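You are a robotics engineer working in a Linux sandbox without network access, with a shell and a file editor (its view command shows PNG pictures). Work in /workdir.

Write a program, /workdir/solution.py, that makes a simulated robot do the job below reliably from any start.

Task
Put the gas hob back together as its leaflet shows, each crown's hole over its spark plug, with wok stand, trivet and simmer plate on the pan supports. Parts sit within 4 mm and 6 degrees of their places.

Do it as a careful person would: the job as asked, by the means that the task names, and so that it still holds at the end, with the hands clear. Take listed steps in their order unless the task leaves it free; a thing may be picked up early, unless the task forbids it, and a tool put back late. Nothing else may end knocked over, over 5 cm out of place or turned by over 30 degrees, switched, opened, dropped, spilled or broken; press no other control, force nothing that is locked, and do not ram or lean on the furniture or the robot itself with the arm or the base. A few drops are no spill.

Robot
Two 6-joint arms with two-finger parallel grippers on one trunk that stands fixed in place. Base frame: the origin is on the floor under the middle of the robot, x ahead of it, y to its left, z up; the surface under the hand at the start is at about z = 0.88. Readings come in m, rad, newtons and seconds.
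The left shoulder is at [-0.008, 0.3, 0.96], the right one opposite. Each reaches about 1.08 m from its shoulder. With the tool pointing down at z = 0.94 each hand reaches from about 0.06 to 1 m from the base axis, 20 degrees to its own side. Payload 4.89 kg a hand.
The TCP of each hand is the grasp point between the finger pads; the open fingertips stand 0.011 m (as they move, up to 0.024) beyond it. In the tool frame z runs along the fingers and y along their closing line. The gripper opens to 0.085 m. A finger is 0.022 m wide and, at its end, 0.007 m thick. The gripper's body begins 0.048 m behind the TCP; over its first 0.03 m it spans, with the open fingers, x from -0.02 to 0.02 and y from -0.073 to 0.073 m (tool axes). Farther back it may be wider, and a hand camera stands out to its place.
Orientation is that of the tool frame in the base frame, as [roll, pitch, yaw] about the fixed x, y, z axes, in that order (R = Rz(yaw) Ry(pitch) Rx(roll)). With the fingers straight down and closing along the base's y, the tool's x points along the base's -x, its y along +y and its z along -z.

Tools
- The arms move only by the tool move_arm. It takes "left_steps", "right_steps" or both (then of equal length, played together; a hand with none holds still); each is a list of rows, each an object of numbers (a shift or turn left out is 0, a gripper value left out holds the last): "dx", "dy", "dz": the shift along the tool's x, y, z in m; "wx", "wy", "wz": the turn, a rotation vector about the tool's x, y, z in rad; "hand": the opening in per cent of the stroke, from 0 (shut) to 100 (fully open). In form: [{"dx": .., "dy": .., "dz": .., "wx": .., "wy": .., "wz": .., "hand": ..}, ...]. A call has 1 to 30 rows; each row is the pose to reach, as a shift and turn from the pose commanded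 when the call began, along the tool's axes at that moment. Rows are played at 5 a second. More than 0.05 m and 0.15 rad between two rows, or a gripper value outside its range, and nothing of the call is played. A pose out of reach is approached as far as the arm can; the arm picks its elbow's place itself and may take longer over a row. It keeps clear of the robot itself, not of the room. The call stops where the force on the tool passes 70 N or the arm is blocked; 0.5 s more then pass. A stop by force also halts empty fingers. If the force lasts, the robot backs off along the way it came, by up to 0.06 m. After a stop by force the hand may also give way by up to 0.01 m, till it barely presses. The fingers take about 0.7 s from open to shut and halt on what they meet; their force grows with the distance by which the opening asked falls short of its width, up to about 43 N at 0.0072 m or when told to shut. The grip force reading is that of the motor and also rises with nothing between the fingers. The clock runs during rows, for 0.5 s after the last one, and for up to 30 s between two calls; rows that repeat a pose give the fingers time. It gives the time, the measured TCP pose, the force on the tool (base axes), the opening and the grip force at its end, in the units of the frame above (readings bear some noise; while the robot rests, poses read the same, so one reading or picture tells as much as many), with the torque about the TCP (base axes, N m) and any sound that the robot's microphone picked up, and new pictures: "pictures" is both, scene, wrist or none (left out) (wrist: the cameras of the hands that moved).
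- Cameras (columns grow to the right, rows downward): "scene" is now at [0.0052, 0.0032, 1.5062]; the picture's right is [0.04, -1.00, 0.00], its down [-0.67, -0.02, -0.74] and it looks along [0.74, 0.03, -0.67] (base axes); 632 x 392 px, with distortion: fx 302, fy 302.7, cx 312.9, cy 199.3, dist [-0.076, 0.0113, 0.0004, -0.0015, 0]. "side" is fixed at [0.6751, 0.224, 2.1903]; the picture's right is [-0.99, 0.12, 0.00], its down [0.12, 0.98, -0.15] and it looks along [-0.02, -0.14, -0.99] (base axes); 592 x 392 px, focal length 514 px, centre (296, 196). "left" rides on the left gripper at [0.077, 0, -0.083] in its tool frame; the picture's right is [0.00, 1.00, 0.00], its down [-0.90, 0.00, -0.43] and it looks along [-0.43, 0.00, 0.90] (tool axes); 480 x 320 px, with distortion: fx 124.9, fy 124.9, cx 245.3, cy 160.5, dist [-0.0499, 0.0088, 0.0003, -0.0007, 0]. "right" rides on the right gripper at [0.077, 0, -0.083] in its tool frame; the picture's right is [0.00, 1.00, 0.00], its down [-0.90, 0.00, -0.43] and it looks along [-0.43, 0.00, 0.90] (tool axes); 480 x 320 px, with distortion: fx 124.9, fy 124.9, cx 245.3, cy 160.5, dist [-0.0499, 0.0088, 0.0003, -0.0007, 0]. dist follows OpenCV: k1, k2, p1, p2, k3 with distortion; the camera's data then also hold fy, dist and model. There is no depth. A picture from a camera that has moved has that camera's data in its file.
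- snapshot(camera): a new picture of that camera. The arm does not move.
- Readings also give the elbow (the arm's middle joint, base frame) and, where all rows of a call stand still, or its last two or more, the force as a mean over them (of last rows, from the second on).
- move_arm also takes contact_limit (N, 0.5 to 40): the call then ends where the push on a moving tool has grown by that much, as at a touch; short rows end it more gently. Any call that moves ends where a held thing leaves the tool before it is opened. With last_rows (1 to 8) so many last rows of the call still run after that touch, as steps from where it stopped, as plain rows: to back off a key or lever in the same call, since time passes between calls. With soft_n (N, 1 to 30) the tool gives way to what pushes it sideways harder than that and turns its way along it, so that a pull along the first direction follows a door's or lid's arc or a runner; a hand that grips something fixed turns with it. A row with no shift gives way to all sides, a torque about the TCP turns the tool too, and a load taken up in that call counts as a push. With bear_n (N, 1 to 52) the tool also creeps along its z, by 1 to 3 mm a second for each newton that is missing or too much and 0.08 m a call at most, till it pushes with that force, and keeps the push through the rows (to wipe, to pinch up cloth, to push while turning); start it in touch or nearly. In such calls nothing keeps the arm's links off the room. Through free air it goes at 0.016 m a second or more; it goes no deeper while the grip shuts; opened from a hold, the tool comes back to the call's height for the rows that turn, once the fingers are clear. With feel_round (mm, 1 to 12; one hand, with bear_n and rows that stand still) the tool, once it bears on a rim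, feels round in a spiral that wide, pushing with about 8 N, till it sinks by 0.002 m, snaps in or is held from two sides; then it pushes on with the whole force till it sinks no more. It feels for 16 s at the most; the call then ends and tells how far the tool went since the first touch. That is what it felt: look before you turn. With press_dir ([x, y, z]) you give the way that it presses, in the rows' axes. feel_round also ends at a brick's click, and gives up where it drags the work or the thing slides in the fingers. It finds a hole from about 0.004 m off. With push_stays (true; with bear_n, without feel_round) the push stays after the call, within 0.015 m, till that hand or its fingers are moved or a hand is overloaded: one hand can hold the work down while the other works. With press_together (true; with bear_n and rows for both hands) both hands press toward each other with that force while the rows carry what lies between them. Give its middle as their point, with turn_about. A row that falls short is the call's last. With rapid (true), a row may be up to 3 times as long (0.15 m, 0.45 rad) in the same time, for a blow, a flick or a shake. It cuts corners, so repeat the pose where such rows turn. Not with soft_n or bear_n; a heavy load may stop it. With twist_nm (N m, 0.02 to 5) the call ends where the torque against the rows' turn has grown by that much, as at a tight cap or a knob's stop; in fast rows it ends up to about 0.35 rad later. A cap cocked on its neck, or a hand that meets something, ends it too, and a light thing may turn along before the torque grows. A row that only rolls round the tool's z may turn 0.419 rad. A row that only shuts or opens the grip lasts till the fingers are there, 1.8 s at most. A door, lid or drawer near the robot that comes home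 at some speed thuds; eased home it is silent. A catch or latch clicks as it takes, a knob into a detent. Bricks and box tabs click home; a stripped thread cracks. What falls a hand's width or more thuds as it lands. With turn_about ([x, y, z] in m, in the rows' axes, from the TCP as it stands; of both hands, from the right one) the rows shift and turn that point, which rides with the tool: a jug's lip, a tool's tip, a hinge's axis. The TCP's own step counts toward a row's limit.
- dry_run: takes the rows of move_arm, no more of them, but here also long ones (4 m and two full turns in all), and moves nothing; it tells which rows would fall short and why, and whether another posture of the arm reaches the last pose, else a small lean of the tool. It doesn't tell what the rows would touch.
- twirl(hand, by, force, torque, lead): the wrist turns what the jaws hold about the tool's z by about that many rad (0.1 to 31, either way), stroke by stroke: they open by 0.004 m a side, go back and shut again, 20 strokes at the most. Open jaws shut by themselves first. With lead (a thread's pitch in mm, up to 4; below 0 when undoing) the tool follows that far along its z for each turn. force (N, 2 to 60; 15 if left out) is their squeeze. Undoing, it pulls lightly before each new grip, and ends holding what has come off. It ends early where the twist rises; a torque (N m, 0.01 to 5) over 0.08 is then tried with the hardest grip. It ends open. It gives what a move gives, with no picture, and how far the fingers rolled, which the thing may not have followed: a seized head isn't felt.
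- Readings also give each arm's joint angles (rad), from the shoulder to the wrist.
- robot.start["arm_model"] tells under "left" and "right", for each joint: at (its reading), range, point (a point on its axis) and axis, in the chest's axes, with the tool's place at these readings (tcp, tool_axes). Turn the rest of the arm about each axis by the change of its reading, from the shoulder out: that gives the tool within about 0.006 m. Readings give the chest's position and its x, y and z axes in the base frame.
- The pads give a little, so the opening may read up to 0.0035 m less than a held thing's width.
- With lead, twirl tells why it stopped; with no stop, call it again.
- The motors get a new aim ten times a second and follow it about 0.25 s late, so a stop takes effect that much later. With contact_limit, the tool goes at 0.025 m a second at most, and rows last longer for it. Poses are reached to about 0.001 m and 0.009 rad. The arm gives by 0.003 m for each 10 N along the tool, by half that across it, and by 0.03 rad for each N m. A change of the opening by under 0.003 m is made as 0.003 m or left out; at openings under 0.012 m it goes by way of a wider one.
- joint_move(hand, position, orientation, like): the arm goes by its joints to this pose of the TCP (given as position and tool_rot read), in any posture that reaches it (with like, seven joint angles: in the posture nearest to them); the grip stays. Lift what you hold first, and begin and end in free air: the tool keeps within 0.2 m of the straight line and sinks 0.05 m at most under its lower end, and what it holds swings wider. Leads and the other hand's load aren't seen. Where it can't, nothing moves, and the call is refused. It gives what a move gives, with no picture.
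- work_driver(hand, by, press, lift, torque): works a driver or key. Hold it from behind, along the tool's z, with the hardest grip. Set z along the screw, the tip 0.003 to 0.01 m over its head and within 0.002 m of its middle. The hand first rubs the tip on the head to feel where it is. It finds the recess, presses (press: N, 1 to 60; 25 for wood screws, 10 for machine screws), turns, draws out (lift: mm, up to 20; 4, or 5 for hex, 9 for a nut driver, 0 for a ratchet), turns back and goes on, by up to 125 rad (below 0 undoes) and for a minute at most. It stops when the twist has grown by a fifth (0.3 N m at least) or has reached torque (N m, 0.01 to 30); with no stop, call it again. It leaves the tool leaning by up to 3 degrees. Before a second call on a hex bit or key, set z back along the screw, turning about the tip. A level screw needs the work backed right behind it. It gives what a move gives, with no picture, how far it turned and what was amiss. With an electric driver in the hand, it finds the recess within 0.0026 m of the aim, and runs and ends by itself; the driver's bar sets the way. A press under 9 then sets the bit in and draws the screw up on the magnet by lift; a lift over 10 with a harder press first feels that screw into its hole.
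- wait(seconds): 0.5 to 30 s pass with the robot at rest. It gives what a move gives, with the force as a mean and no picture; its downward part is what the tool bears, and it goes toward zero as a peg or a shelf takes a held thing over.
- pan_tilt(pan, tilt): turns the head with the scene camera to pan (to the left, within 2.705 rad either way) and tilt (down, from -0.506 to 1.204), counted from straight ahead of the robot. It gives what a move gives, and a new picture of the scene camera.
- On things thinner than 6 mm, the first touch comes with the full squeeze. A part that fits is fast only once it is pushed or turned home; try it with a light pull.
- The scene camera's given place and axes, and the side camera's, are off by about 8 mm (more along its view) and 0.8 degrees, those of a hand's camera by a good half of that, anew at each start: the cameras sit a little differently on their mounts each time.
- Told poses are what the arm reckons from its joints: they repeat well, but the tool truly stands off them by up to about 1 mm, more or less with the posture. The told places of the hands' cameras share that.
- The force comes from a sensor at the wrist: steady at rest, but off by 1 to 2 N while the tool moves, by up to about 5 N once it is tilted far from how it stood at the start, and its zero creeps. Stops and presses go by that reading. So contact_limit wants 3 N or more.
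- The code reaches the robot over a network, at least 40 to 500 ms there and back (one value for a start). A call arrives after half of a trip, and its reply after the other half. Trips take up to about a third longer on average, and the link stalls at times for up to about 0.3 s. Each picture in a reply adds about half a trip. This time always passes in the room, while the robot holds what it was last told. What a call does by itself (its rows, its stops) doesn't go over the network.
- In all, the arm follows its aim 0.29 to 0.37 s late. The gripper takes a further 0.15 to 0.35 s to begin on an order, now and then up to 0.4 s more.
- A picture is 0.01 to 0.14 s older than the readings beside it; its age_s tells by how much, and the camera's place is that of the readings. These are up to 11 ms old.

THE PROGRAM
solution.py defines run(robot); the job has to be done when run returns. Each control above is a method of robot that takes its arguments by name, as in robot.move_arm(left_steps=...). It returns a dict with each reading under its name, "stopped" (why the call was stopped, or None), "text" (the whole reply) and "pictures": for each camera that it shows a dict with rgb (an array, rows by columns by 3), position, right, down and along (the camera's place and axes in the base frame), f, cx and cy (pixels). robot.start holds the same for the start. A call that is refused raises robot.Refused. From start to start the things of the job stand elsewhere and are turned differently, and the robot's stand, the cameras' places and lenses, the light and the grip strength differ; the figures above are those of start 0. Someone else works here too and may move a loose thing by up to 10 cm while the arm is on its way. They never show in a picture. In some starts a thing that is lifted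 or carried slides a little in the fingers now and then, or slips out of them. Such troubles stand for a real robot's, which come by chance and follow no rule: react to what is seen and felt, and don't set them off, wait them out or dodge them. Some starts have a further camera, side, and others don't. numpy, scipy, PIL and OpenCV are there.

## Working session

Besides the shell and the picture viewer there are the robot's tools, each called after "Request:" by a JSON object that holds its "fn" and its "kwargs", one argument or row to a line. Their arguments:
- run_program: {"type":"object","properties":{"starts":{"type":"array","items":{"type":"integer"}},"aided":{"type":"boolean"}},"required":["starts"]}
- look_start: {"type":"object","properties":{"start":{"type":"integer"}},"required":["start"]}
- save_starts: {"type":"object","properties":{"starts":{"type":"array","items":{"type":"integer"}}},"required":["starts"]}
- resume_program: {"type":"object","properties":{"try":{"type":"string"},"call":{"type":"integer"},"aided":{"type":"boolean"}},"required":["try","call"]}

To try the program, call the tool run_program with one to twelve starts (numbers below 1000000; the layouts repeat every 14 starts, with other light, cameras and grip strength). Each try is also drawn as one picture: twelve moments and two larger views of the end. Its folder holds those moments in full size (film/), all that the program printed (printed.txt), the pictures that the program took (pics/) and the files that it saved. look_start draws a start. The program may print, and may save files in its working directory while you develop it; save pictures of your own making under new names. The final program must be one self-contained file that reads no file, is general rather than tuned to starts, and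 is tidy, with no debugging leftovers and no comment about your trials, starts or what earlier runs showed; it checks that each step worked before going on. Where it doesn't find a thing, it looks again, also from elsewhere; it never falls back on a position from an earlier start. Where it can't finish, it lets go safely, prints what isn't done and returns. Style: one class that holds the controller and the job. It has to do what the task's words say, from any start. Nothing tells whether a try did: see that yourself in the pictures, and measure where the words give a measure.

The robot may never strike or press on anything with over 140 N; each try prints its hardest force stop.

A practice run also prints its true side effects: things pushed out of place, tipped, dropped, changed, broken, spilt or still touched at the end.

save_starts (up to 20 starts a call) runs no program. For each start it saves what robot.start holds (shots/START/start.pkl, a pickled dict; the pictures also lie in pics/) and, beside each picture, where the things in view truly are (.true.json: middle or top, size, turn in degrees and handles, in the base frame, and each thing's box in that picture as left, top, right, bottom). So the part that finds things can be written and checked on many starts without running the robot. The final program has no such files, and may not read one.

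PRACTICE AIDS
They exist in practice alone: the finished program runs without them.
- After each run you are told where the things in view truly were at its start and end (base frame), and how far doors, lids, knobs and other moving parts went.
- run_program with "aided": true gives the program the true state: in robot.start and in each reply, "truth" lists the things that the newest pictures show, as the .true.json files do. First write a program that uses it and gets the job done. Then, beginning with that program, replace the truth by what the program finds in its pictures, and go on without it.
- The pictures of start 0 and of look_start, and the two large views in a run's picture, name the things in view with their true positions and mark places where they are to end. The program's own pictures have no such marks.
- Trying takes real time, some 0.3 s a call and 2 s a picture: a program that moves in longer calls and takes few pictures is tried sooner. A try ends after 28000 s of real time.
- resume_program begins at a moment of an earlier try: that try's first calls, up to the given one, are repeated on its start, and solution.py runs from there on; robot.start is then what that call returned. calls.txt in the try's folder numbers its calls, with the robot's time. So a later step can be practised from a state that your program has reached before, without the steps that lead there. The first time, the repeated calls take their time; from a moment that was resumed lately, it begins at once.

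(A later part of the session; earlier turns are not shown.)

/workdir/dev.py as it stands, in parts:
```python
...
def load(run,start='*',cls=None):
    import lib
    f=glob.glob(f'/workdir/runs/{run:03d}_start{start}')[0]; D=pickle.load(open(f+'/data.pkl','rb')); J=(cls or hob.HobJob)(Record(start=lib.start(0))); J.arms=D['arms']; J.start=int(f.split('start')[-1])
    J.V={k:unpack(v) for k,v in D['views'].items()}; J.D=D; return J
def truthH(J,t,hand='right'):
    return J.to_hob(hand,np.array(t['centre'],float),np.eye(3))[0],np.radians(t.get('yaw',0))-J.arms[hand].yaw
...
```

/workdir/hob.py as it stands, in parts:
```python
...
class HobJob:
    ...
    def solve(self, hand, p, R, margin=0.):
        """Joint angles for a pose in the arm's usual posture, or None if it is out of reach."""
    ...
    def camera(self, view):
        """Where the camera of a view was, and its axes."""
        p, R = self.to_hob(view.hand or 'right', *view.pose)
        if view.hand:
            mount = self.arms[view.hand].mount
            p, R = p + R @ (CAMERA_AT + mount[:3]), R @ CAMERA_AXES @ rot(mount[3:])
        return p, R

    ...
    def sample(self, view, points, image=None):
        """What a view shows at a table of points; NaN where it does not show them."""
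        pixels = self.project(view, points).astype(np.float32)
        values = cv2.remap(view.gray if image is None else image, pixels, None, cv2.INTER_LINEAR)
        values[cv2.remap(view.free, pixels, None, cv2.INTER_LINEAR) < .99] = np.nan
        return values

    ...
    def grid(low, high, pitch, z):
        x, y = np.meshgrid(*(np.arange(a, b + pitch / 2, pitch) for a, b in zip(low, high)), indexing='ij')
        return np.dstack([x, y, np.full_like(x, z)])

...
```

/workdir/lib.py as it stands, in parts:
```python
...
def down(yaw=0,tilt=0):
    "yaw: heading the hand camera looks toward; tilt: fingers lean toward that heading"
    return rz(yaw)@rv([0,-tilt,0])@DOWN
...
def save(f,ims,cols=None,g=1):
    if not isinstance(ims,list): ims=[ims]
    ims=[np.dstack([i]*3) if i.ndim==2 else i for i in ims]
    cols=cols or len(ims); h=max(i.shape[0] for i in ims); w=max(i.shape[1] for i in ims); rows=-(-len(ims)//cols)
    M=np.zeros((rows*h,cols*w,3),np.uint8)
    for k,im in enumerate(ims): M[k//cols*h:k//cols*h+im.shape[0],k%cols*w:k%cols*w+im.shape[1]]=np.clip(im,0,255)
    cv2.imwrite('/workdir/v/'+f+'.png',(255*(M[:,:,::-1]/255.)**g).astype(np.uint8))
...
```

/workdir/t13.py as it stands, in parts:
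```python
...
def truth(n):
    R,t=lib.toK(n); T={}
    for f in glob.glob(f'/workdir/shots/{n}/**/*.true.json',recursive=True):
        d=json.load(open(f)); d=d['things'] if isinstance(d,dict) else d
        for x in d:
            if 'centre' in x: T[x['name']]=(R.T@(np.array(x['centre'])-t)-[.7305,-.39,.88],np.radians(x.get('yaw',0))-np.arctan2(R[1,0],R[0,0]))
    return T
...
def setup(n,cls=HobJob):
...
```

```bash
cd /workdir && cat src/f_carry.py src/h_supports.py; cat devjob.py dev.py
```

```text
    def survey(self, hand, parts):
        """Looks over the counter from several stations and notes where the parts lie."""
        views = [self.look_down(hand, at(station, .4), (-15, 0, 15), (-90, -150, 90, 0)) for station in SURVEY]
        views = [view for view in views if view is not None]
        for part in parts:
            score, place, angle = self.search(part, views, (-.45, .3), (.28, .8))
            if score > part.sure / 2:
                part.place, part.angle = place, angle
        return views

    def look_at(self, hand, part, place):
        """A close view of the part, taken from straight above if the arm can."""
        eye = place + UP * max(.135, part.height + .03 + 1.7 * part.radius)
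        for shift in ((0, 0, 0), (-.03, 0, .02), (-.07, -.02, .04), (-.1, -.04, .08)):
            view = self.look_down(hand, eye + shift)
            if view is not None:
                return view
        raise RuntimeError(f'the {hand} camera cannot get near the {part.name}')

    def locate(self, hand, part):
        """Measures the part from close by, and looks for it if it is no longer where it was."""
        for _ in range(4):
            guess, view = part.place, self.look_at(hand, part, part.place)
            fits = self.fit(part, [view], guess), self.search(part, [view], guess[:2] - .12, guess[:2] + .12)
            score, place, angle = max(fits, key=lambda fit: fit[0])
            if score < part.sure:
                self.survey(hand, [part])
                continue
            part.place, part.angle = place, angle
            if apart(place, guess) < .02:
                return view
        raise RuntimeError(f'the {part.name} is not to be found')

    # ------------------------------------------------------------------ carrying a part

    def stopovers(self, part):
        """Free spots of the counter within reach of an arm that also reaches the part's burner."""
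        hands = [hand for hand in HANDS if self.reach(hand, part.goal, down(0)) is not None]
        room = distance_transform_edt(self.worktop & (self.relief(part) < 0)) * MAP_PITCH - part.radius
        room, table = room[::5, ::5].ravel(), self.table[::5, ::5].reshape(-1, 3)
        spots = []
        for k in np.argsort(.1 * apart(table, part.goal) - np.minimum(room, .03)):
            if room[k] > .008 and all(apart(table[k], spot) > .04 for spot in [part.place, *spots]):
                if any(self.solve(hand, table[k] + .12 * UP, down(0), .2) is not None for hand in hands):
                    spots.append(table[k])
            if len(spots) == 3:
                break
        return spots

    def plan(self, part):
        """The cheapest way to carry the part to its place, or else to a stopover."""
        heights, cloud = self.relief(part), self.cloud(part.hold.opening, 300)
        turns = np.arange(-180, 180, 30) * DEG
        if part.fold:
            turns = wrap(part.goal_angle - part.angle + np.arange(part.fold) * 2 * np.pi / part.fold)
        legs = [(1e-4 * abs(turn), part.goal, turn) for turn in turns]
        detour = .002 * (1 + 4 * part.stops)
        legs += [(detour + 1e-4 * (k + abs(turn)), spot, turn)
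                 for k, spot in enumerate(self.stopovers(part)) for turn in np.arange(-180, 180, 60) * DEG]
        picks = [(cost, spin(part.angle) @ p, spin(part.angle) @ R) for cost, p, R in part.hold.poses]
        picks = [(cost + self.crowding(heights, part.place + p + cloud @ R.T), p, R) for cost, p, R in picks]
        best = Record(cost=.03, hand=None)
        for cost, p, R in sorted(picks, key=lambda pick: pick[0]):
            for hand in HANDS:
                start = cost + 3e-4 * (hand != self.hand)
                if start >= best.cost or self.reach(hand, part.place + p, R) is None:
                    continue
                for extra, goal, turn in legs:
                    put = goal + spin(turn) @ p, spin(turn) @ R
                    if start + extra < best.cost:
                        total = start + extra + self.crowding(heights, put[0] + cloud @ put[1].T)
                        if total < best.cost and self.reach(hand, *put) is not None:
                            best = Record(cost=total, hand=hand, offset=p, axes=R, goal=goal, turn=turn)
        return best

    def approach(self, part):
        """Brings the open fingers over the part, checks that it is still there, and gives the plan."""
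        way, view = self.plan(part), None
        while way.hand and (view is None or view.hand != way.hand):
            self.use(way.hand)
            view = self.locate(way.hand, part)
            way = self.plan(part)
        if not way.hand:
            raise RuntimeError(f'no arm can get at the {part.name}')
        hover = part.place + way.offset + UP * (part.height - part.hold.tip + .018)
        self.travel(way.hand, hover, way.axes, part.hold.opening, pictures='wrist')
        last = self.view(way.hand)
        score, place, _ = self.fit(part, [last], part.place)
        if score < .6 * part.sure or apart(place, part.place) > .004:
            raise RuntimeError(f'the {part.name} has been moved')
        part.place = self.fit(part, [view, last], part.place)[1]
        return way

    def note_obstacle(self, hand):
        """Enters in the height map that something stands under the fingertips."""
        (p, R), width = self.pose(hand), self.width(hand)
        for side in (1, -1):
            tip = p + R @ [0, side * (width / 2 + .004), tip_length(width)]
            near = apart(self.table, tip) < .005
            self.heights[near] = np.maximum(self.heights[near], tip[2])

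    def take(self, part, way):
        """Grips the part and lifts it off the counter."""
        hand, hold, p, R = way.hand, part.hold, part.place + way.offset, way.axes
        closing = tip_length(hold.width) - tip_length(hold.opening)
        self.move(hand, p + UP * (part.height - hold.tip + .003), R)
        if hold.wedge:
            self.move(hand, p - hold.wedge * UP, step=.004)
        elif hold.tip < .002:
            self.touch(hand, p - UP * (closing + .005), 3)
            floor = self.pose(hand)[0][2] + closing + hold.tip
            if floor > p[2] + .003:
                self.note_obstacle(hand)
                raise RuntimeError(f'something is in the way of the fingers at the {part.name}')
            self.move(hand, at(p, floor), R)
        elif self.touch(hand, p, step=.004) and self.pose(hand)[0][2] > p[2] + .002:
            self.note_obstacle(hand)
            raise RuntimeError(f'something is in the way of the fingers at the {part.name}')
        if not hold.wedge:
            self.grip(hand, hold.squeeze)
        way.offset = at(way.offset, self.pose(hand)[0][2] - part.place[2])
        if not self.holds(hand, part):
            raise RuntimeError(f'the fingers missed the {part.name}')
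        self.held = part
        self.move(hand, part.place + way.offset + .02 * UP, R, step=.004)

    def holds(self, hand, part):
        if part.hold.wedge:
            return self.width(hand) > STROKE + .0004
        return abs(self.width(hand) - part.hold.width) < .003

    def put(self, part, way, goal, turn):
        """Carries the held part to the goal and sets it down, feeling round if it rests too high."""
        hand, p, R = way.hand, goal + spin(turn) @ way.offset, spin(turn) @ way.axes
        ring = part.radius * toward(np.linspace(0, 2 * np.pi, 24)) - way.offset
        self.travel(hand, p + .03 * UP, R, clear=max(goal[2] + .06, .075), load=ring @ way.axes, pictures='wrist')
        self.view(hand)
        if not self.holds(hand, part):
            raise RuntimeError(f'the {part.name} has slipped out')
        self.move(hand, p + .014 * UP, R)
        self.touch(hand, p - .008 * UP)
        if goal is part.goal and self.pose(hand)[0][2] > p[2] + part.slack:
            self.play(hand, [self.pose(hand)] * 3, bear_n=7, feel_round=4, press_dir=(-R[2]).tolist())
        proud = self.pose(hand)[0][2] - p[2]
        if proud > part.slack + .002:
            raise RuntimeError(f'the {part.name} does not go down')
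        self.release(hand, part, goal is part.goal)
        part.place, part.angle = goal, part.angle + turn

    def release(self, hand, part, seated):
        p, R = self.pose(hand)
        self.held = None
        if not part.hold.wedge:
            self.grip(hand, part.hold.release)
        elif seated:
            p = p - .025 * at(R[:, 2], 0) / np.linalg.norm(R[:2, 2])
            self.move(hand, p, R, step=.003)
        else:
            self.grip(hand, STROKE - .012)
        self.move(hand, p + .025 * UP, R, step=.006)

    def carry(self, part):
        """Takes the part to its place, or to a stopover on the way there."""
        way = self.way = self.approach(part)
        self.take(part, way)
        self.put(part, way, way.goal, way.turn)
        if way.goal is part.goal:
            self.check(way.hand, part)
        else:
            part.stops += 1

    def check(self, hand, part):
        view = self.look_at(hand, part, part.goal)
        score, place, angle = self.fit(part, [view], part.goal)
        self.note('check', part.name, round(score, 2), (place - part.goal)[:2] * 1e3, wrap(angle - part.goal_angle, 2 * np.pi / max(1, part.fold)) / DEG)
        part.done = True

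    def recover(self):
        """After a step has failed: puts a held part back where it came from and gets the hand clear."""
        hand, part = self.hand, self.held
        if part is not None and self.holds(hand, part):
            self.rise(hand, self.pose(hand)[0][2] + .02, .006)
            self.put(part, self.way, part.place, 0.)
        self.held = None
        p, R = self.pose(hand)
        self.move(hand, p, R, min(self.width(hand) + .007, STROKE))
        self.move(hand, p + .03 * UP, R, step=.01)

    # ------------------------------------------------------------------ the job

    def prepare(self):
        self.find_hob()
        self.use('left' if self.solve('left', np.array([0, .45, .1]), down(0), .1) is not None else 'right')
        self.rise(self.hand, .29)
        views = self.survey(self.hand, self.parts.values())
        self.map_obstacles(self.surveyed + views)

    def fit_all(self, names):
        """Fits the parts, always the one first that is easiest to get at."""
        parts = [self.parts[name] for name in names]
        for _ in range(6 * len(parts)):
            ready = [part for part in parts if not part.done and (not part.after or self.parts[part.after].done)]
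            if not ready:
                return
            part = min(ready, key=lambda part: self.plan(part).cost + .002 * part.failures)
            try:
                self.carry(part)
            except RuntimeError as trouble:
                self.note('TROUBLE', trouble)
                part.failures += 1
                self.recover()
        raise RuntimeError('too many failures')

    # ------------------------------------------------------------------ the pan supports

    @staticmethod
    def frame_pairs():
        """Points on and beside the bars of a support's frame, in its own axes."""
        bars = [((x, y, 0), (side, 0, 0)) for x in (-FRAME[0], CROSSBAR)
                for y in np.linspace(-.12, .12, 13) for side in (1, -1)]
        bars += [((x, y, 0), (0, side, 0)) for y in (-FRAME[1], FRAME[1])
                 for x in np.linspace(-.19, .15, 15) for side in (1, -1)]
        points, outward = np.array(bars).transpose(1, 0, 2)
        return np.vstack([points + .003 * outward, points + .008 * outward])

    def fit_leaning(self, views, y):
        """The match, the middle of the top bar and the lean of a support that stands near y."""
        pairs = self.frame_pairs() + [FRAME[0], 0, 0]

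        def tops(trials):
            return np.c_[trials[:, :2], .008 + 2 * FRAME[0] * np.cos(trials[:, 2])]

        def scores(trials):
            turns = Rotation.from_euler('yz', trials[:, 2:] + [np.pi / 2, 0]).as_matrix()
            return self.contrast(views, tops(trials)[:, None] + pairs @ turns.transpose(0, 2, 1), np.ones(len(pairs) // 2))

        trials = np.array(list(product(np.arange(.28, .4, .007), y + np.arange(-.1, .1, .004), np.array([8, 14, 20]) * DEG, [0])))
        best, steps = trials[scores(trials).argmax()], np.array(list(product((0, -1, 1), repeat=4)))
        for size in np.repeat([.003, .0015, .0007], 5):
            trials = best + size * steps * [1, 1, 4, 6]
            best = trials[scores(trials).argmax()]
        return scores(best[None])[0], tops(best[None])[0], best[2]

    def swing_path(self, hand, top, lean, side):
        """The tool's path that lets a support down like a lid; its top bar rolls between the pads."""
        slope = np.linspace(np.pi / 2 + lean, 3 * DEG, 41)
        x, y, _ = top - self.to_hob(hand, self.arms[hand].points[0], np.eye(3))[0]
        headings = np.interp(slope, [75 * DEG, 95 * DEG], [0, .8 * np.arctan2(y, x)])
        leans = np.interp(slope, [5 * DEG, 62 * DEG], [0, 83 * DEG])
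        turns = np.array([down(*angles) @ spin(side * np.pi / 2) for angles in zip(headings, leans)])
        rays = np.c_[-np.cos(slope), 0 * slope, np.sin(slope)]
        low = np.maximum(np.cos(slope), 0)[:, None]
        bars = top - .39 * rays[0] + (.39 + .012 * low) * rays + .008 * low * UP
        return bars - .008 * turns[:, :, 2], turns

    def lower_support(self, hand, support):
        """Takes a leaning support by its top bar and lays it down on the hob."""
        y = support.goal[1]
        for side in (-1, 1):
            points, turns = self.swing_path(hand, np.array([.335, y + support.handle - .01, .39]), 14 * DEG, side)
            if all(self.solve(hand, p, R, .1) is not None for p, R in zip(points[::5], turns[::5])):
                break
        else:
            raise RuntimeError(f'the {hand} arm cannot swing the {support.name}')
        self.travel(hand, np.array([0, y, .24]), turns[26], .04, clear=.12)
        views = [self.look(hand, np.array([x, y + support.handle, z]), turns[0]) for x, z in ((.14, .35), (.2, .4))]
        score, top, lean = self.fit_leaning(views, y)
        self.note('leaning', score, top * 1e3, lean / DEG)
        if score < .2:
            raise RuntimeError(f'the {support.name} does not lean on the wall')
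        points, turns = self.swing_path(hand, top + [0, support.handle, 0], lean, side)
        self.move(hand, points[0] - .04 * turns[0][:, 2], turns[0])
        self.touch(hand, points[0], step=.005)
        if not .007 < self.grip(hand, 0) < .015:
            raise RuntimeError(f'the fingers missed the {support.name}')
        support.place = np.array([top[0] - 2 * FRAME[0] * np.sin(lean) - FRAME[0], top[1], support.goal[2]])
        self.follow(hand, points, Rotation.from_matrix(turns), step=.02, turn=.07)
        self.touch(hand, at(points[-1], .01), 18)
        self.grip(hand, .022)
        self.rise(hand, .1, .02)

    def shift_support(self, hand, support, goal):
        """Lifts a lying support by a bar near its middle and sets it down at the goal."""
        point, heading = support.pinch
        point = point + UP * tip_length(.009)
        p, R = support.place + spin(support.angle) @ point, down(heading + support.angle)
        if self.reach(hand, p, R) is None:
            R = spin(np.pi) @ R
        self.travel(hand, p + .05 * UP, R, .036, clear=.08)
        self.touch(hand, p, 5, .005)
        if not .005 < self.grip(hand, 0) < .012:
            raise RuntimeError(f'the fingers missed the {support.name}')
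        q, turned = goal + spin(support.goal_angle) @ point, spin(support.goal_angle - support.angle) @ R
        self.move(hand, p + .012 * UP, R, step=.003)
        self.move(hand, q + .012 * UP, turned, step=.003, turn=.01, pressing=True)
        self.move(hand, q - .003 * UP, turned, step=.003, pressing=True)
        self.grip(hand, .03)
        self.rise(hand, .1, .02)
        support.place, support.angle = goal, support.goal_angle
from dev import *
import inspect, traceback, warnings, time
warnings.simplefilter('ignore')
def f(v,k=1e3,d=1): return '('+' '.join(f'{x*k:.{d}f}' for x in v)+')'
class D(HobJob):
    def __init__(s,robot):
        super().__init__(robot); s.V={}; s.T={}; s.cur=None; s.L=open('log.txt','w',buffering=1); s.t0=time.time()
    def where(s):
        return '/'.join([x.function for x in inspect.stack(0) if x.filename.endswith('hob.py') and x.function not in('play','follow','move','fit_all','carry','run','<listcomp>','look_down')][::-1][-3:])
    def tr(s,name,hand=None):
        t={t['name']:t for t in s.reply.get('truth',[]) if 'size' in t}.get(tn(name))
        if not t: return '-'
        c=s.K(t['centre']); y=t['yaw']-np.degrees(s.kyaw)
        return f"{f(c)} y{y:.0f} t{t['tilt']}"
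    def K(s,c):
        if not hasattr(s,'kyaw'):
            import lib; s.n=int(os.getcwd().split('start')[-1]); s.KR,s.Kt=lib.toK(s.n); s.kyaw=np.arctan2(s.KR[1,0],s.KR[0,0])
        return s.KR.T@(np.array(c)-s.Kt)-[.7305,-.39,.88]
    def note(s,*a):
        txt=' '.join(f(x,1) if isinstance(x,np.ndarray) else f'{x:.2f}' if isinstance(x,(float,np.floating)) else str(x) for x in a)
        s.L.write(f"{s.reply['time']:.0f} ## {txt} | {s.tr(s.cur) if s.cur else ''}\n")
    def play(s,hand,poses,width=None,pressing=False,**o):
        r=super().play(hand,poses,width,pressing,**o); p,R=s.pose(hand)
        s.L.write(f"{s.reply['time']:.0f} {hand[0]} {s.where()} {f(p)} dz{(p[2]-poses[-1][0][2])*1e3:.1f} w{s.width(hand)*1e3:.1f} F{f(s.force(hand),1,0)} {s.tr(s.cur) if s.cur else ''} {'FEEL '+s.reply['text'].split(chr(10))[0][:90] if 'feel_round' in o else ''}{'TOUCH' if r and 'changed by' in r else r or ''}{' SHORT' if not r and np.linalg.norm(p-poses[-1][0])>.006 else ''}\n")
        return r
    def view(s,name):
        v=super().view(name); v.truth={t['name']:t for t in s.reply.get('truth',[]) if 'size' in t}; v.time=s.reply['time']; s.V[f"{len(s.V):03d} {s.cur} {s.where()}"]=pack(v); return v
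    def carry(s,part):
        s.cur=part.name; s.note('CARRY',part.name,part.place*1e3); return super().carry(part)
    def take(s,part,w):
        s.note('take',w.hand,'cost',w.cost*1e3,'lean',np.degrees(np.arccos(min(1,-w.axes[2,2]))),'seen',part.place*1e3,part.angle/DEG,'to',w.goal*1e3,w.turn/DEG); return super().take(part,w)
    def fit_glass(s,h,V):
        e=super().fit_glass(h,V); a=s.arms[h]; s.note('cal',h,len(V),e,s.K(a.origin)*1e3,(a.yaw-s.kyaw)/DEG); return e
    def dump(s):
        s.note('real',time.time()-s.t0); pickle.dump(dict(arms=s.arms,views=s.V,heights=s.heights),open('data.pkl','wb'))
def go(robot,body,cls=D):
    J=cls(robot)
    try: body(J)
    except Exception: print(traceback.format_exc()[-700:])
    finally: J.dump()
def quick(J,hand):
    "skip the survey: places from the saved truth"
    import t13
    J.find_hob(); J.K([0,0,0]); O=t13.setup(J.n); J.heights=O.heights
    for k,P in J.parts.items(): P.place,P.angle=O.parts[k].place,O.parts[k].angle
    J.use(hand)
import sys; sys.path.insert(0,'/workdir')
import pickle, numpy as np, copy, hob, glob, cv2
from hob import *
from lib import save
import os
for _f in "abc":
    if os.getcwd()=="/workdir" and os.path.exists(f"v/{_f}.png"): os.remove(f"v/{_f}.png")
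np.set_printoptions(precision=4,suppress=True,linewidth=170)
def pack(v):
    d=dict(vars(v)); d['rgb']=v.rgb.astype(np.uint8); d['free']=v.free>0; d.pop('gray'); d.pop('tone',0); return d
def unpack(d):
    v=Record(**d); v.rgb=v.rgb.astype(np.float32); v.gray=v.rgb.mean(2); v.free=v.free.astype(np.float32); v.tone=(v.rgb/(.9*np.percentile(v.rgb,90,axis=(0,1)))).min(2).astype(np.float32); return v
def load(run,start='*',cls=None):
    import lib
    f=glob.glob(f'/workdir/runs/{run:03d}_start{start}')[0]; D=pickle.load(open(f+'/data.pkl','rb')); J=(cls or hob.HobJob)(Record(start=lib.start(0))); J.arms=D['arms']; J.start=int(f.split('start')[-1])
    J.V={k:unpack(v) for k,v in D['views'].items()}; J.D=D; return J
def truthH(J,t,hand='right'):
    return J.to_hob(hand,np.array(t['centre'],float),np.eye(3))[0],np.radians(t.get('yaw',0))-J.arms[hand].yaw
TN={'wok ring':'wok burner ring','wok cap':'wok centre cap','trivet':'brass trivet','left support':'left pan support','right support':'right pan support'}
def tn(n): return TN.get(n) or (n.replace(' ',' burner ') if 'crown' in n or n.endswith('cap') else n)
```

```bash
cd /workdir && cat runs/029_start0/solution.py; echo -------; cat runs/037_start0/solution.py; echo ------; cat t13.py; cat mock.py
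```

```text
import sys,os; sys.path.insert(0,'/workdir')
from lib import *
def run(robot):
    d=Dev(robot); h='right'; T=d.truth()
    def st(tag,name=None,h='right'):
        name=name or cur; L=d.last; t=d.truth().get(name) or T1(d,name,h) or {}; print(tag,L[h+'_position'],L[h+'_grip_width'],L[h+'_ft_force'],t.get('centre'),t.get('yaw'),t.get('tilt')); return t
    d.go('left',[.3,.35,1.3],down(0))
    cur=name='large burner crown'; c=np.array(T[name]['centre'])+B0; y0=rad(T[name]['yaw']); yaw=rad(45); beta=rad(10); back=.013
    R=down(yaw-np.pi,-beta); k=R@[-.011,0,.0108]; p=c-back*U(yaw); z0=.8974-back*np.tan(beta)
    d.go(h,[.65,-.05,1.05],down(-1.2)); d.go(h,[.72,.05,1.0],R,hand=100); d.go(h,at(p,.91)-k,R); d.go(h,at(p,.90)-k,R); d.go(h,at(p,z0-.020)-k,R,step=.004,hold=1); st('wedge')
    off=at(c,.88)-d.pose(h)[0]
    d.go(h,at(p,.945)-k,R,step=.01)
    b=burner('large'); turn=rad(BURN['large'][2])-y0; R2=rz(turn)@R; off=rz(turn)@off
    d.go(h,[.75,-.15,.96],rz(turn/2)@R); d.go(h,at(b,.93)-off,R2)
    d.go(h,at(b,.905)-off,R2); d.go(h,at(b,.88)-off,R2,step=.002,contact_limit=4); st('touch')
    d.last=robot.move_arm(right_steps=[dict(dx=0)]*3,bear_n=8,feel_round=4,press_dir=list(R2.T@[0,0,-1.])); d.cmd[h]=d.pose(h); st('felt')
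    p=d.pose(h)[0]; d.go(h,p-U(yaw+turn)*.025,R2,step=.003); d.go(h,at(p-U(yaw+turn)*.025,.97),R2); st('l_end')
    cur=name='large burner cap'
    c=np.array(T[name]['centre'])+B0; R=down(rad(-90)); w=.05; edge=-.1015+.0006; back=np.sqrt(.0497**2-(w/2)**2)+.011; z=.881+ext(w)
    d.go(h,[c[0],c[1]+back+.003,1.0],R,hand=pct(w)); d.snap(h,'a'); c=np.array(st('pre')['centre'])+B0
    d.go(h,[c[0],c[1]+back+.003,z+.01],R); d.go(h,[c[0],c[1]+back+.003,z],R,step=.004); d.go(h,[c[0]-.005,edge+.0497+back-.006,z],R,step=.004,contact_limit=5); t=st('pushed')
    d.go(h,d.pose(h)[0]+[0,.004,.05],R)
    c=np.array(t['centre'])+B0; e=np.array([0,-1.,0]); Z=np.array([0,0,1.]); D=.099
    def tool(r):
        y=e*np.cos(r)+Z*np.sin(r); z=e*np.sin(r)-Z*np.cos(r); y=-y; return np.column_stack([np.cross(y,z),y,z])
    w=.028; H=pct(w); r0=rad(12.5); pr=.0028; kt=np.array([0,w/2,ext(w)]); R=tool(r0); k=R@kt
    P=at(c-e*(D/2+.003),.8815)
    d.go(h,P-k+[0,0,.04],R,hand=H); d.go(h,P-k+[0,0,.008],R); d.go(h,P-k-[0,0,.004],R,step=.002,contact_limit=3); st('floor')
    P=d.pose(h)[0]+k; d.go(h,P-k+e*.008,R,step=.002,contact_limit=4); st('side'); P=d.pose(h)[0]+k; C=P+e*D; d.snap(h,'side')
    d.go(h,P-k+e*pr,R,step=.002,hold=1); st('press')
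    def pose(th):
        t=rad(th); R=tool(r0+(rad(-40)-r0)*np.clip((th-15)/80,0,1)); return C+(D-pr-.001*np.sin(t))*(-e*np.cos(t)+Z*np.sin(t))-R@kt,R,H
    t0=0
    for th in (6,15,30,45,60,75,85,92,100):
        path(d,h,[pose(t0+(th-t0)*j/5) for j in range(1,6)]); x=st(f'th{th}'); t0=th
        if th in(60,100): d.snap(h,f'th{th}')
        if th>5 and x['tilt']<1: return
    p,R=d.cmd[h]; path(d,h,[(p+Z*.002*j,R,H) for j in (1,2,3,3,3)]); st('free'); d.snap(h,'free')
    t=rad(103); R=tool(rad(-13)); u=-e*np.cos(t)+Z*np.sin(t); p=C-e*.0025+u*(D-.022+ext(.005)-.003)
    d.go(h,p,R,step=.005,turn=.08); st('astride'); d.snap(h,'astride'); d.grip(h,0); st('pinch')
    d.go(h,p+Z*.05,R,step=.01); st('up'); d.snap(h,'up')
    U0=U(rad(-55)); pit=rad(25); f=U0*np.cos(pit)-Z*np.sin(pit); y=-(Z*np.cos(pit)+U0*np.sin(pit)); R=np.column_stack([np.cross(y,f),y,f]); kF=R@[0,.0025,.1017]; top=.9085
    F=at(b+U0*.0495,top); d.go(h,[.75,-.3,1.06],R,step=.03,turn=.1); d.go(h,F-kF+Z*.03,R,step=.03); st('over'); d.snap(h,'over'); print(d.last['right_joint angles'])
    d.go(h,F-kF+Z*.006,R,step=.01); d.go(h,F-kF-Z*.008,R,step=.002,contact_limit=3); st('touch'); d.snap(h,'touch')
    w=.02; d.grip(h,pct(w)); st('open'); k=R@[0,w/2,ext(w)]
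    for r,z in ((.036,.012),(.043,.007),(.047,0),(.056,-.002),(.07,0)):
        d.go(h,at(b-U0*r,top+z)-k,R,step=.003); st(f'r{r}')
    d.go(h,d.pose(h)[0]+Z*.05,R); d.go(h,at(b,1.0)-[.03,0,0],down(0),hand=100); d.snap(h,'end'); st('end'); st('crown','large burner crown')
-------
import sys,os; sys.path.insert(0,'/workdir')
from devjob import *
def sup(J):
    quick(J,'right'); h='right'
    def seen(S):
        for dx,dy in((0,0),(-.1,.0)):
            J.look_down(h,at(S.goal,.26)+[dx,dy,0])
        t={t['name']:t for t in J.reply['truth']}[S.name]; S.place=at(J.K(t['centre']),.016); S.angle=np.radians(t['yaw']+90)-J.kyaw; J.note('lying')
    for S,extra in zip(J.supports,(.006,0)):
        J.cur=S.name; J.lower_support(h,S); J.note('expected',S.place*1e3); seen(S); J.shift_support(h,S,S.goal+[0,extra,0]); seen(S)
    S=J.supports[0]; J.cur=S.name; seen(S); J.shift_support(h,S,S.goal); seen(S)
    J.fit_all(ACCESSORIES)
def wedge(J):
    quick(J,'left'); h='left'; P=J.parts['large crown']; J.cur=P.name
    def st(tag): J.note(tag,J.pose(h)[0][2]*1e3,J.width(h)*1e3,J.force(h))
    for mode in ('slide','inset','roll','twist','pitch')*3:
        J.locate(h,P); beta=20 if mode=='pitch' else 10; ins=7 if mode=='inset' else 13
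        H=hold(85,85,17.4-13*np.tan(beta*DEG)-1,85,bearings=(-90,),leans=(beta,),inset=ins); _,o,R=H.poses[0]; p=P.place+o; R=down(0,beta*DEG)
        J.travel(h,p+.02*UP,R,STROKE,pictures='wrist'); J.move(h,p+.006*UP,R)
        q=p-.023*UP; J.move(h,q,R,step=.004,pressing=True)
        try:
            if mode=='slide': q=q+[.012,0,0]; J.move(h,q,R,step=.003,pressing=True); p=p+[.008,0,0]
            if mode=='roll': J.play(h,[(q,R@rot([a*DEG,0,0])) for a in(2,4,4,0,-4,-4,0,4,4,0,-4,-4,0,0)],pressing=True)
            if mode=='twist': J.play(h,[(q,spin(a*DEG)@R) for a in(4,8,8,0,-8,-8,0,8,8,0,-8,-8,0,0)],pressing=True)
            if mode=='pitch': R=down(0,0); J.move(h,q,R,turn=.05,pressing=True)
            st(mode); z=J.pose(h)[0][2]; J.move(h,at(p,z+.02),R,step=.006,pressing=True)
            ok=J.width(h)>.0856; J.touch(h,at(p,z-.005)); st(f'   ok={ok}'); q=J.pose(h)[0]
            if ok: J.grip(h,.078)
            J.move(h,q+.02*UP,R,step=.004)
        except RuntimeError as e: J.note(str(e)[:50])
        J.rise(h,.06)
def run(robot): go(robot,sup if os.getcwd().endswith('t0') else wedge)
------
"plans on all layouts with truth places"
from mock import *
import json,time,sys
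def truth(n):
    R,t=lib.toK(n); T={}
    for f in glob.glob(f'/workdir/shots/{n}/**/*.true.json',recursive=True):
        d=json.load(open(f)); d=d['things'] if isinstance(d,dict) else d
        for x in d:
            if 'centre' in x: T[x['name']]=(R.T@(np.array(x['centre'])-t)-[.7305,-.39,.88],np.radians(x.get('yaw',0))-np.arctan2(R[1,0],R[0,0]))
    return T
H0=load(34,14).D['heights']
def setup(n,cls=HobJob):
    J=cls(Bot(n)); frame(J,n); T=truth(n); J.hand='right' if n in(9,12) else 'left'; J.heights=H0.copy()
    for a in J.arms.values(): a.calibrated=True
    for k,P in J.parts.items():
        c,y=T[tn(k)]
        if 'simmer' in k: y=y-134*DEG; c=c-.013*toward(y)
        P.place,P.angle=at(c,0),y; J.heights[apart(J.table,c)<P.radius+.02]=0
    J.heights[(J.heights<.04)&(J.table[...,0]<-.17)]=0
    return J
if __name__=='__main__':
  for n in map(int,sys.argv[1:]):
    J=setup(n); t0=time.time(); out=[]
    for names in(CROWNS,CAPS,ACCESSORIES):
        parts=[J.parts[k] for k in names]
        for it in range(8):
            ready=[p for p in parts if not p.done and (not p.after or J.parts[p.after].done)]
            if not ready: break
            P,w=min(((p,J.plan(p)) for p in ready),key=lambda x:x[1].cost)
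            if not w.hand: out.append('FAIL '+str([p.name for p in ready])); break
            J.hand=w.hand; P.done=w.goal is P.goal; P.place=w.goal; P.angle+=w.turn; P.stops+=1
            out.append(f"{P.name[0]}{P.name.split()[-1][:2]}:{w.hand[0]}{int(np.degrees(np.arccos(min(1,-w.axes[2,2])))+.5)}/{w.cost*1e3:.1f}"+('' if P.done else f'->{w.goal[0]:.2f},{w.goal[1]:.2f}'))
    print(n,int(time.time()-t0),' '.join(out))
"""kinematic stand-in: checks reach, row limits, link heights"""
from dev import *
import lib
class Bot:
    class Refused(Exception): pass
    def __init__(s,n): s.start=lib.start(n%14); s.r=dict(s.start); s.J=HobJob(s); s.n=0; s.t=0; s.low=9; s.log=[]
    def move_arm(s,**kw):
        h='left' if 'left_steps' in kw else 'right'; J=s.J; J.reply=s.r; p0,R0=J.pose(h); rows=kw[h+'_steps']; assert 1<=len(rows)<=30
        pp,Rp=p0,R0; s.r=r=dict(s.r); q0=J.joints(h)
        for x in rows:
            p=p0+R0@[x.get(k,0) for k in('dx','dy','dz')]; R=R0@rot([x.get(k,0) for k in('wx','wy','wz')])
            assert np.linalg.norm(p-pp)<.0501 and np.linalg.norm(rotvec(Rp.T@R))<.1501,('row',np.linalg.norm(p-pp),np.linalg.norm(rotvec(Rp.T@R)))
            q=J.solve(h,p,R)
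            if q is None: print('  UNREACH',h,p,R[:,2]); q=q0
            if abs(q-q0).max()>.6: print('  JUMP',h,p,q-q0)
            q0=q; pp,Rp=p,R; s.log.append((h,p,R,q))
            if 'hand' in x: r[h+'_grip_width']=x['hand']*.00085
        pb,Rb=J.to_base(h,p,R); r[h+'_position']=pb; r[h+'_tool_rot']=Rotation.from_matrix(Rb).as_euler('xyz'); r[h+'_joint angles']=np.insert(q,2,0)
        r['stopped']=None; s.n+=1; s.t+=len(rows)*.2+.8; r['time']=s.t; return r
def frame(J,n):
    R,t=lib.toK(n)
    for a in J.arms.values(): a.origin=R@[.7305,-.39,.88]+t; a.yaw=np.arctan2(R[1,0],R[0,0])
```

View /workdir/start0/pics/000_scene.png

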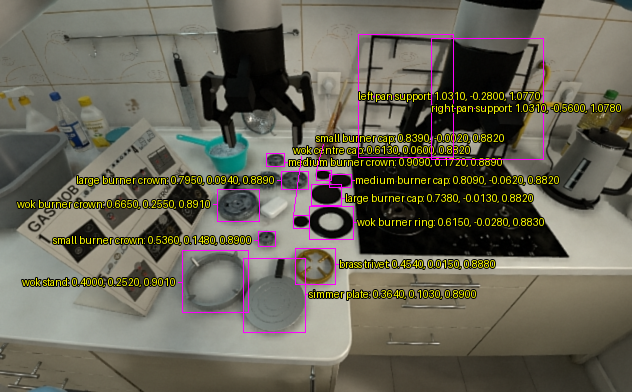

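```bash
cd /workdir && cat > t14.py <<'E'
from t13 import *
for n in range(14):
    T=truth(n); J=setup(n)
    s=' '.join(f"{k.split()[0][:3]}{k.split()[-1][:2]}({T[k][0][0]*1e3:.0f},{T[k][0][1]*1e3:.0f})" for k in ('large burner cap','brass trivet','simmer plate','wok stand','left pan support','right pan support') if k in T)
    xs=[x for x in np.arange(-.2,.16,.02) if J.solve('right',np.array([x,.395,.02]),rot([-12.5*DEG,0,0])@down(0),.1) is not None]
    print(n,s,f'{min(xs):.2f}..{max(xs):.2f}')
print(list(truth(0)))
E
python t14.py; cat lib.py | sed -n 1,200p | grep -n "def " 
```

```text
0 larca(7,377) bratr(-276,405) simpl(-367,493) wokst(-330,642) lefsu(300,110) rigsu(300,-170) -0.20..0.08
1 larca(7,377) bratr(-291,388) simpl(-372,469) wokst(-379,648) lefsu(300,110) rigsu(300,-171) -0.20..0.04
2 larca(7,377) bratr(-261,412) simpl(-384,473) wokst(-385,646) lefsu(300,110) rigsu(300,-171) -0.20..-0.04
3 larca(-9,357) bratr(-295,386) simpl(-380,461) wokst(-370,643) lefsu(300,110) rigsu(300,-171) -0.20..-0.00
4 larca(7,377) bratr(-278,407) simpl(-372,482) wokst(-324,631) lefsu(300,110) rigsu(300,-171) -0.20..-0.00
5 larca(7,377) bratr(-270,416) simpl(-364,521) wokst(-254,655) lefsu(300,110) rigsu(300,-171) -0.20..-0.04
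6 larca(7,377) bratr(-280,408) simpl(-355,500) wokst(-354,642) lefsu(300,110) rigsu(300,-171) -0.20..-0.00
7 larca(7,377) bratr(-293,387) simpl(-338,499) wokst(-307,636) lefsu(300,110) rigsu(300,-171) -0.20..-0.04
8 larca(7,377) bratr(-291,392) simpl(-362,481) wokst(-324,634) lefsu(300,110) rigsu(300,-170) -0.20..0.08
9 larca(8,377) bratr(-265,408) simpl(-347,492) wokst(-362,652) lefsu(302,111) rigsu(301,-170) -0.20..0.14
10 larca(7,377) bratr(-262,391) simpl(-338,490) wokst(-351,643) lefsu(300,110) rigsu(300,-171) -0.20..-0.00
11 larca(7,377) bratr(-309,430) simpl(-373,532) wokst(-321,660) lefsu(300,110) rigsu(300,-171) -0.20..-0.04
12 larca(8,377) bratr(-260,417) simpl(-352,484) wokst(-334,646) lefsu(302,111) rigsu(301,-170) -0.20..0.14
13 larca(7,377) bratr(-259,423) simpl(-364,487) wokst(-347,638) lefsu(300,110) rigsu(300,-171) -0.20..-0.00
['medium burner crown', 'medium burner cap', 'wok burner crown', 'wok centre cap', 'wok burner ring', 'large burner crown', 'large burner cap', 'small burner crown', 'small burner cap', 'left pan support', 'right pan support', 'wok stand', 'brass trivet', 'simmer plate']
3:def rz(a): return Rot.from_rotvec([0,0,a]).as_matrix()
4:def rv(v): return Rot.from_rotvec(v).as_matrix()
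6:def down(yaw=0,tilt=0):
10:    def __init__(s,robot):
13:    def pose(s,h):
15:    def rows(s,h,p,R,n,hand=None):
23:    def go(s,h,p=None,R=None,hand=None,step=.045,turn=.14,hold=0,**kw):
45:    def grip(s,h,pct,hold=3): return s.go(h,hand=pct,hold=hold)
46:    def snap(s,c,name=None):
53:    def camat(s,h,target,dist,along,up=(0,0,1)):
60:    def truth(s):
64:    def __init__(s,p):
69:    def proj(s,P):
75:    def ray(s,uv):
80:    def hit(s,uv,z):
82:    def ortho(s,c,half,res,ex=(0,-1,0),ey=(-1,0,0)):
88:def tri(pics,uvs):
93:def start(s): return pickle.load(open(f'/workdir/shots/{s}/start.pkl','rb'))
94:def save(f,ims,cols=None,g=1):
102:    def __init__(s,start,h):
106:    def fk(s,q):
112:    def ik(s,p,R,q=None):
120:def toK(s):
125:def ext(w): return .0105+np.sqrt(.0571**2-(w/2-.005)**2)-.043
126:def tr(d,h,name,tag):
133:def burner(n): return np.array([BURN[n][0]+.0008,BURN[n][1]+.0006,0])
134:def U(a): return np.array([np.cos(a),np.sin(a),0])
135:def at(p,z): return np.array([p[0],p[1],z])
136:def pct(w): return float(np.clip(w/.00085,0,100))
137:def show(d,h,tag=''):
140:def T1(d,name,h='right'):
143:def path(d,h,poses,**kw):
```

View /workdir/start0/pics/000_side.png

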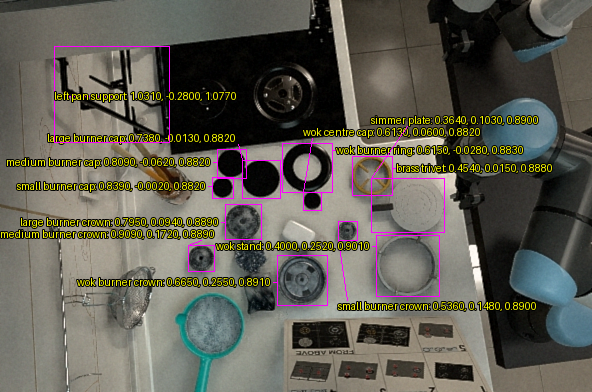

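```bash
cd /workdir && cat > t15.py <<'E'
from dev import *
J=load(35,0)
ims=[]
for k,v in J.V.items():
    if 'check' in k:
        print(k)
        name=' '.join(k.split()[1:3]); P=J.parts[name]
        g=J.grid(P.goal[:2]-.07,P.goal[:2]+.07,.0005,P.goal[2]+.004)
        ims.append(np.nan_to_num(J.sample(v,g,v.rgb))[::-1,::-1].astype(np.uint8))
save('a',ims,4,.5)
J=load(37,0); ims=[]
for k,v in J.V.items():
    if 'support' in k: print(k)
E
python t15.py; sed -n 94,101p lib.py
```

```text
018 wok crown check/look_at
034 large crown check/look_at
038 small crown check/look_at
045 medium crown check/look_at
049 medium cap check/look_at
053 wok ring check/look_at
057 wok cap check/look_at
061 small cap check/look_at
011 left pan support lower_support/look
012 left pan support lower_support/look
013 left pan support 
014 left pan support 
015 left pan support 
016 left pan support 
017 right pan support lower_support/look
018 right pan support lower_support/look
019 right pan support 
020 right pan support 
021 right pan support 
022 right pan support 
023 left pan support 
024 left pan support 
025 left pan support 
026 left pan support 
def save(f,ims,cols=None,g=1):
    if not isinstance(ims,list): ims=[ims]
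    ims=[np.dstack([i]*3) if i.ndim==2 else i for i in ims]
    cols=cols or len(ims); h=max(i.shape[0] for i in ims); w=max(i.shape[1] for i in ims); rows=-(-len(ims)//cols)
    M=np.zeros((rows*h,cols*w,3),np.uint8)
    for k,im in enumerate(ims): M[k//cols*h:k//cols*h+im.shape[0],k%cols*w:k%cols*w+im.shape[1]]=np.clip(im,0,255)
    cv2.imwrite('/workdir/v/'+f+'.png',(255*(M[:,:,::-1]/255.)**g).astype(np.uint8))
class Arm:
```

View /workdir/v/a.png

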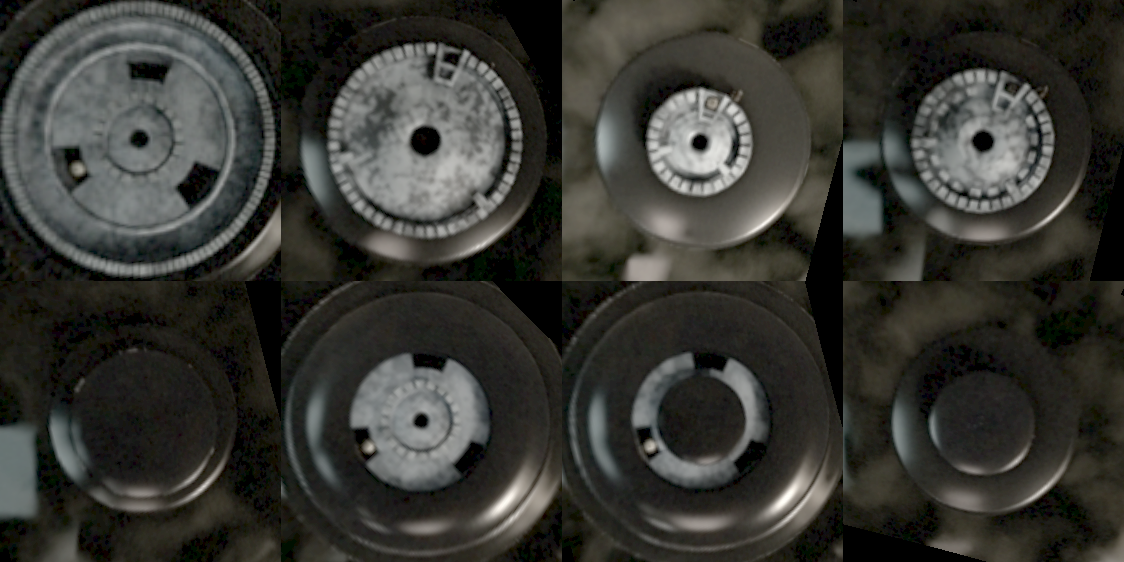

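```bash
cd /workdir && cat > t15.py <<'E'
from dev import *
J=load(37,0); ims=[]
for k,v in J.V.items():
    if k[:3] in('013','020','023','026'):
        y=.12 if 'left' in k else -.16
        g=J.grid((-.24,y-.18),(.3,y+.18),.001,.026)
        ims.append(np.nan_to_num(J.sample(v,g,v.rgb))[::-1,::-1].astype(np.uint8)); print(k,J.camera(v)[0],[ (truthH(J,t)[0],t['yaw']) for n,t in v.truth.items() if 'support' in n])
save('a',ims,4,.5)
E
python t15.py
```

```text
013 left pan support  [0.0285 0.1234 0.2571] [(array([0.0347, 0.0991, 0.0317]), -90.0), (array([ 0.2998, -0.1718,  0.1977]), -91.0)]
020 right pan support  [-0.0738 -0.1601  0.2561] [(array([0.0248, 0.1251, 0.0287]), -91.0), (array([ 0.0378, -0.171 ,  0.0287]), -90.0)]
023 left pan support  [0.0272 0.1175 0.2577] [(array([0.0248, 0.1251, 0.0287]), -91.0), (array([ 0.0218, -0.1629,  0.0267]), -90.0)]
026 left pan support  [-0.081   0.1202  0.2564] [(array([0.0257, 0.1181, 0.0287]), -91.0), (array([ 0.0218, -0.1629,  0.0267]), -90.0)]
```

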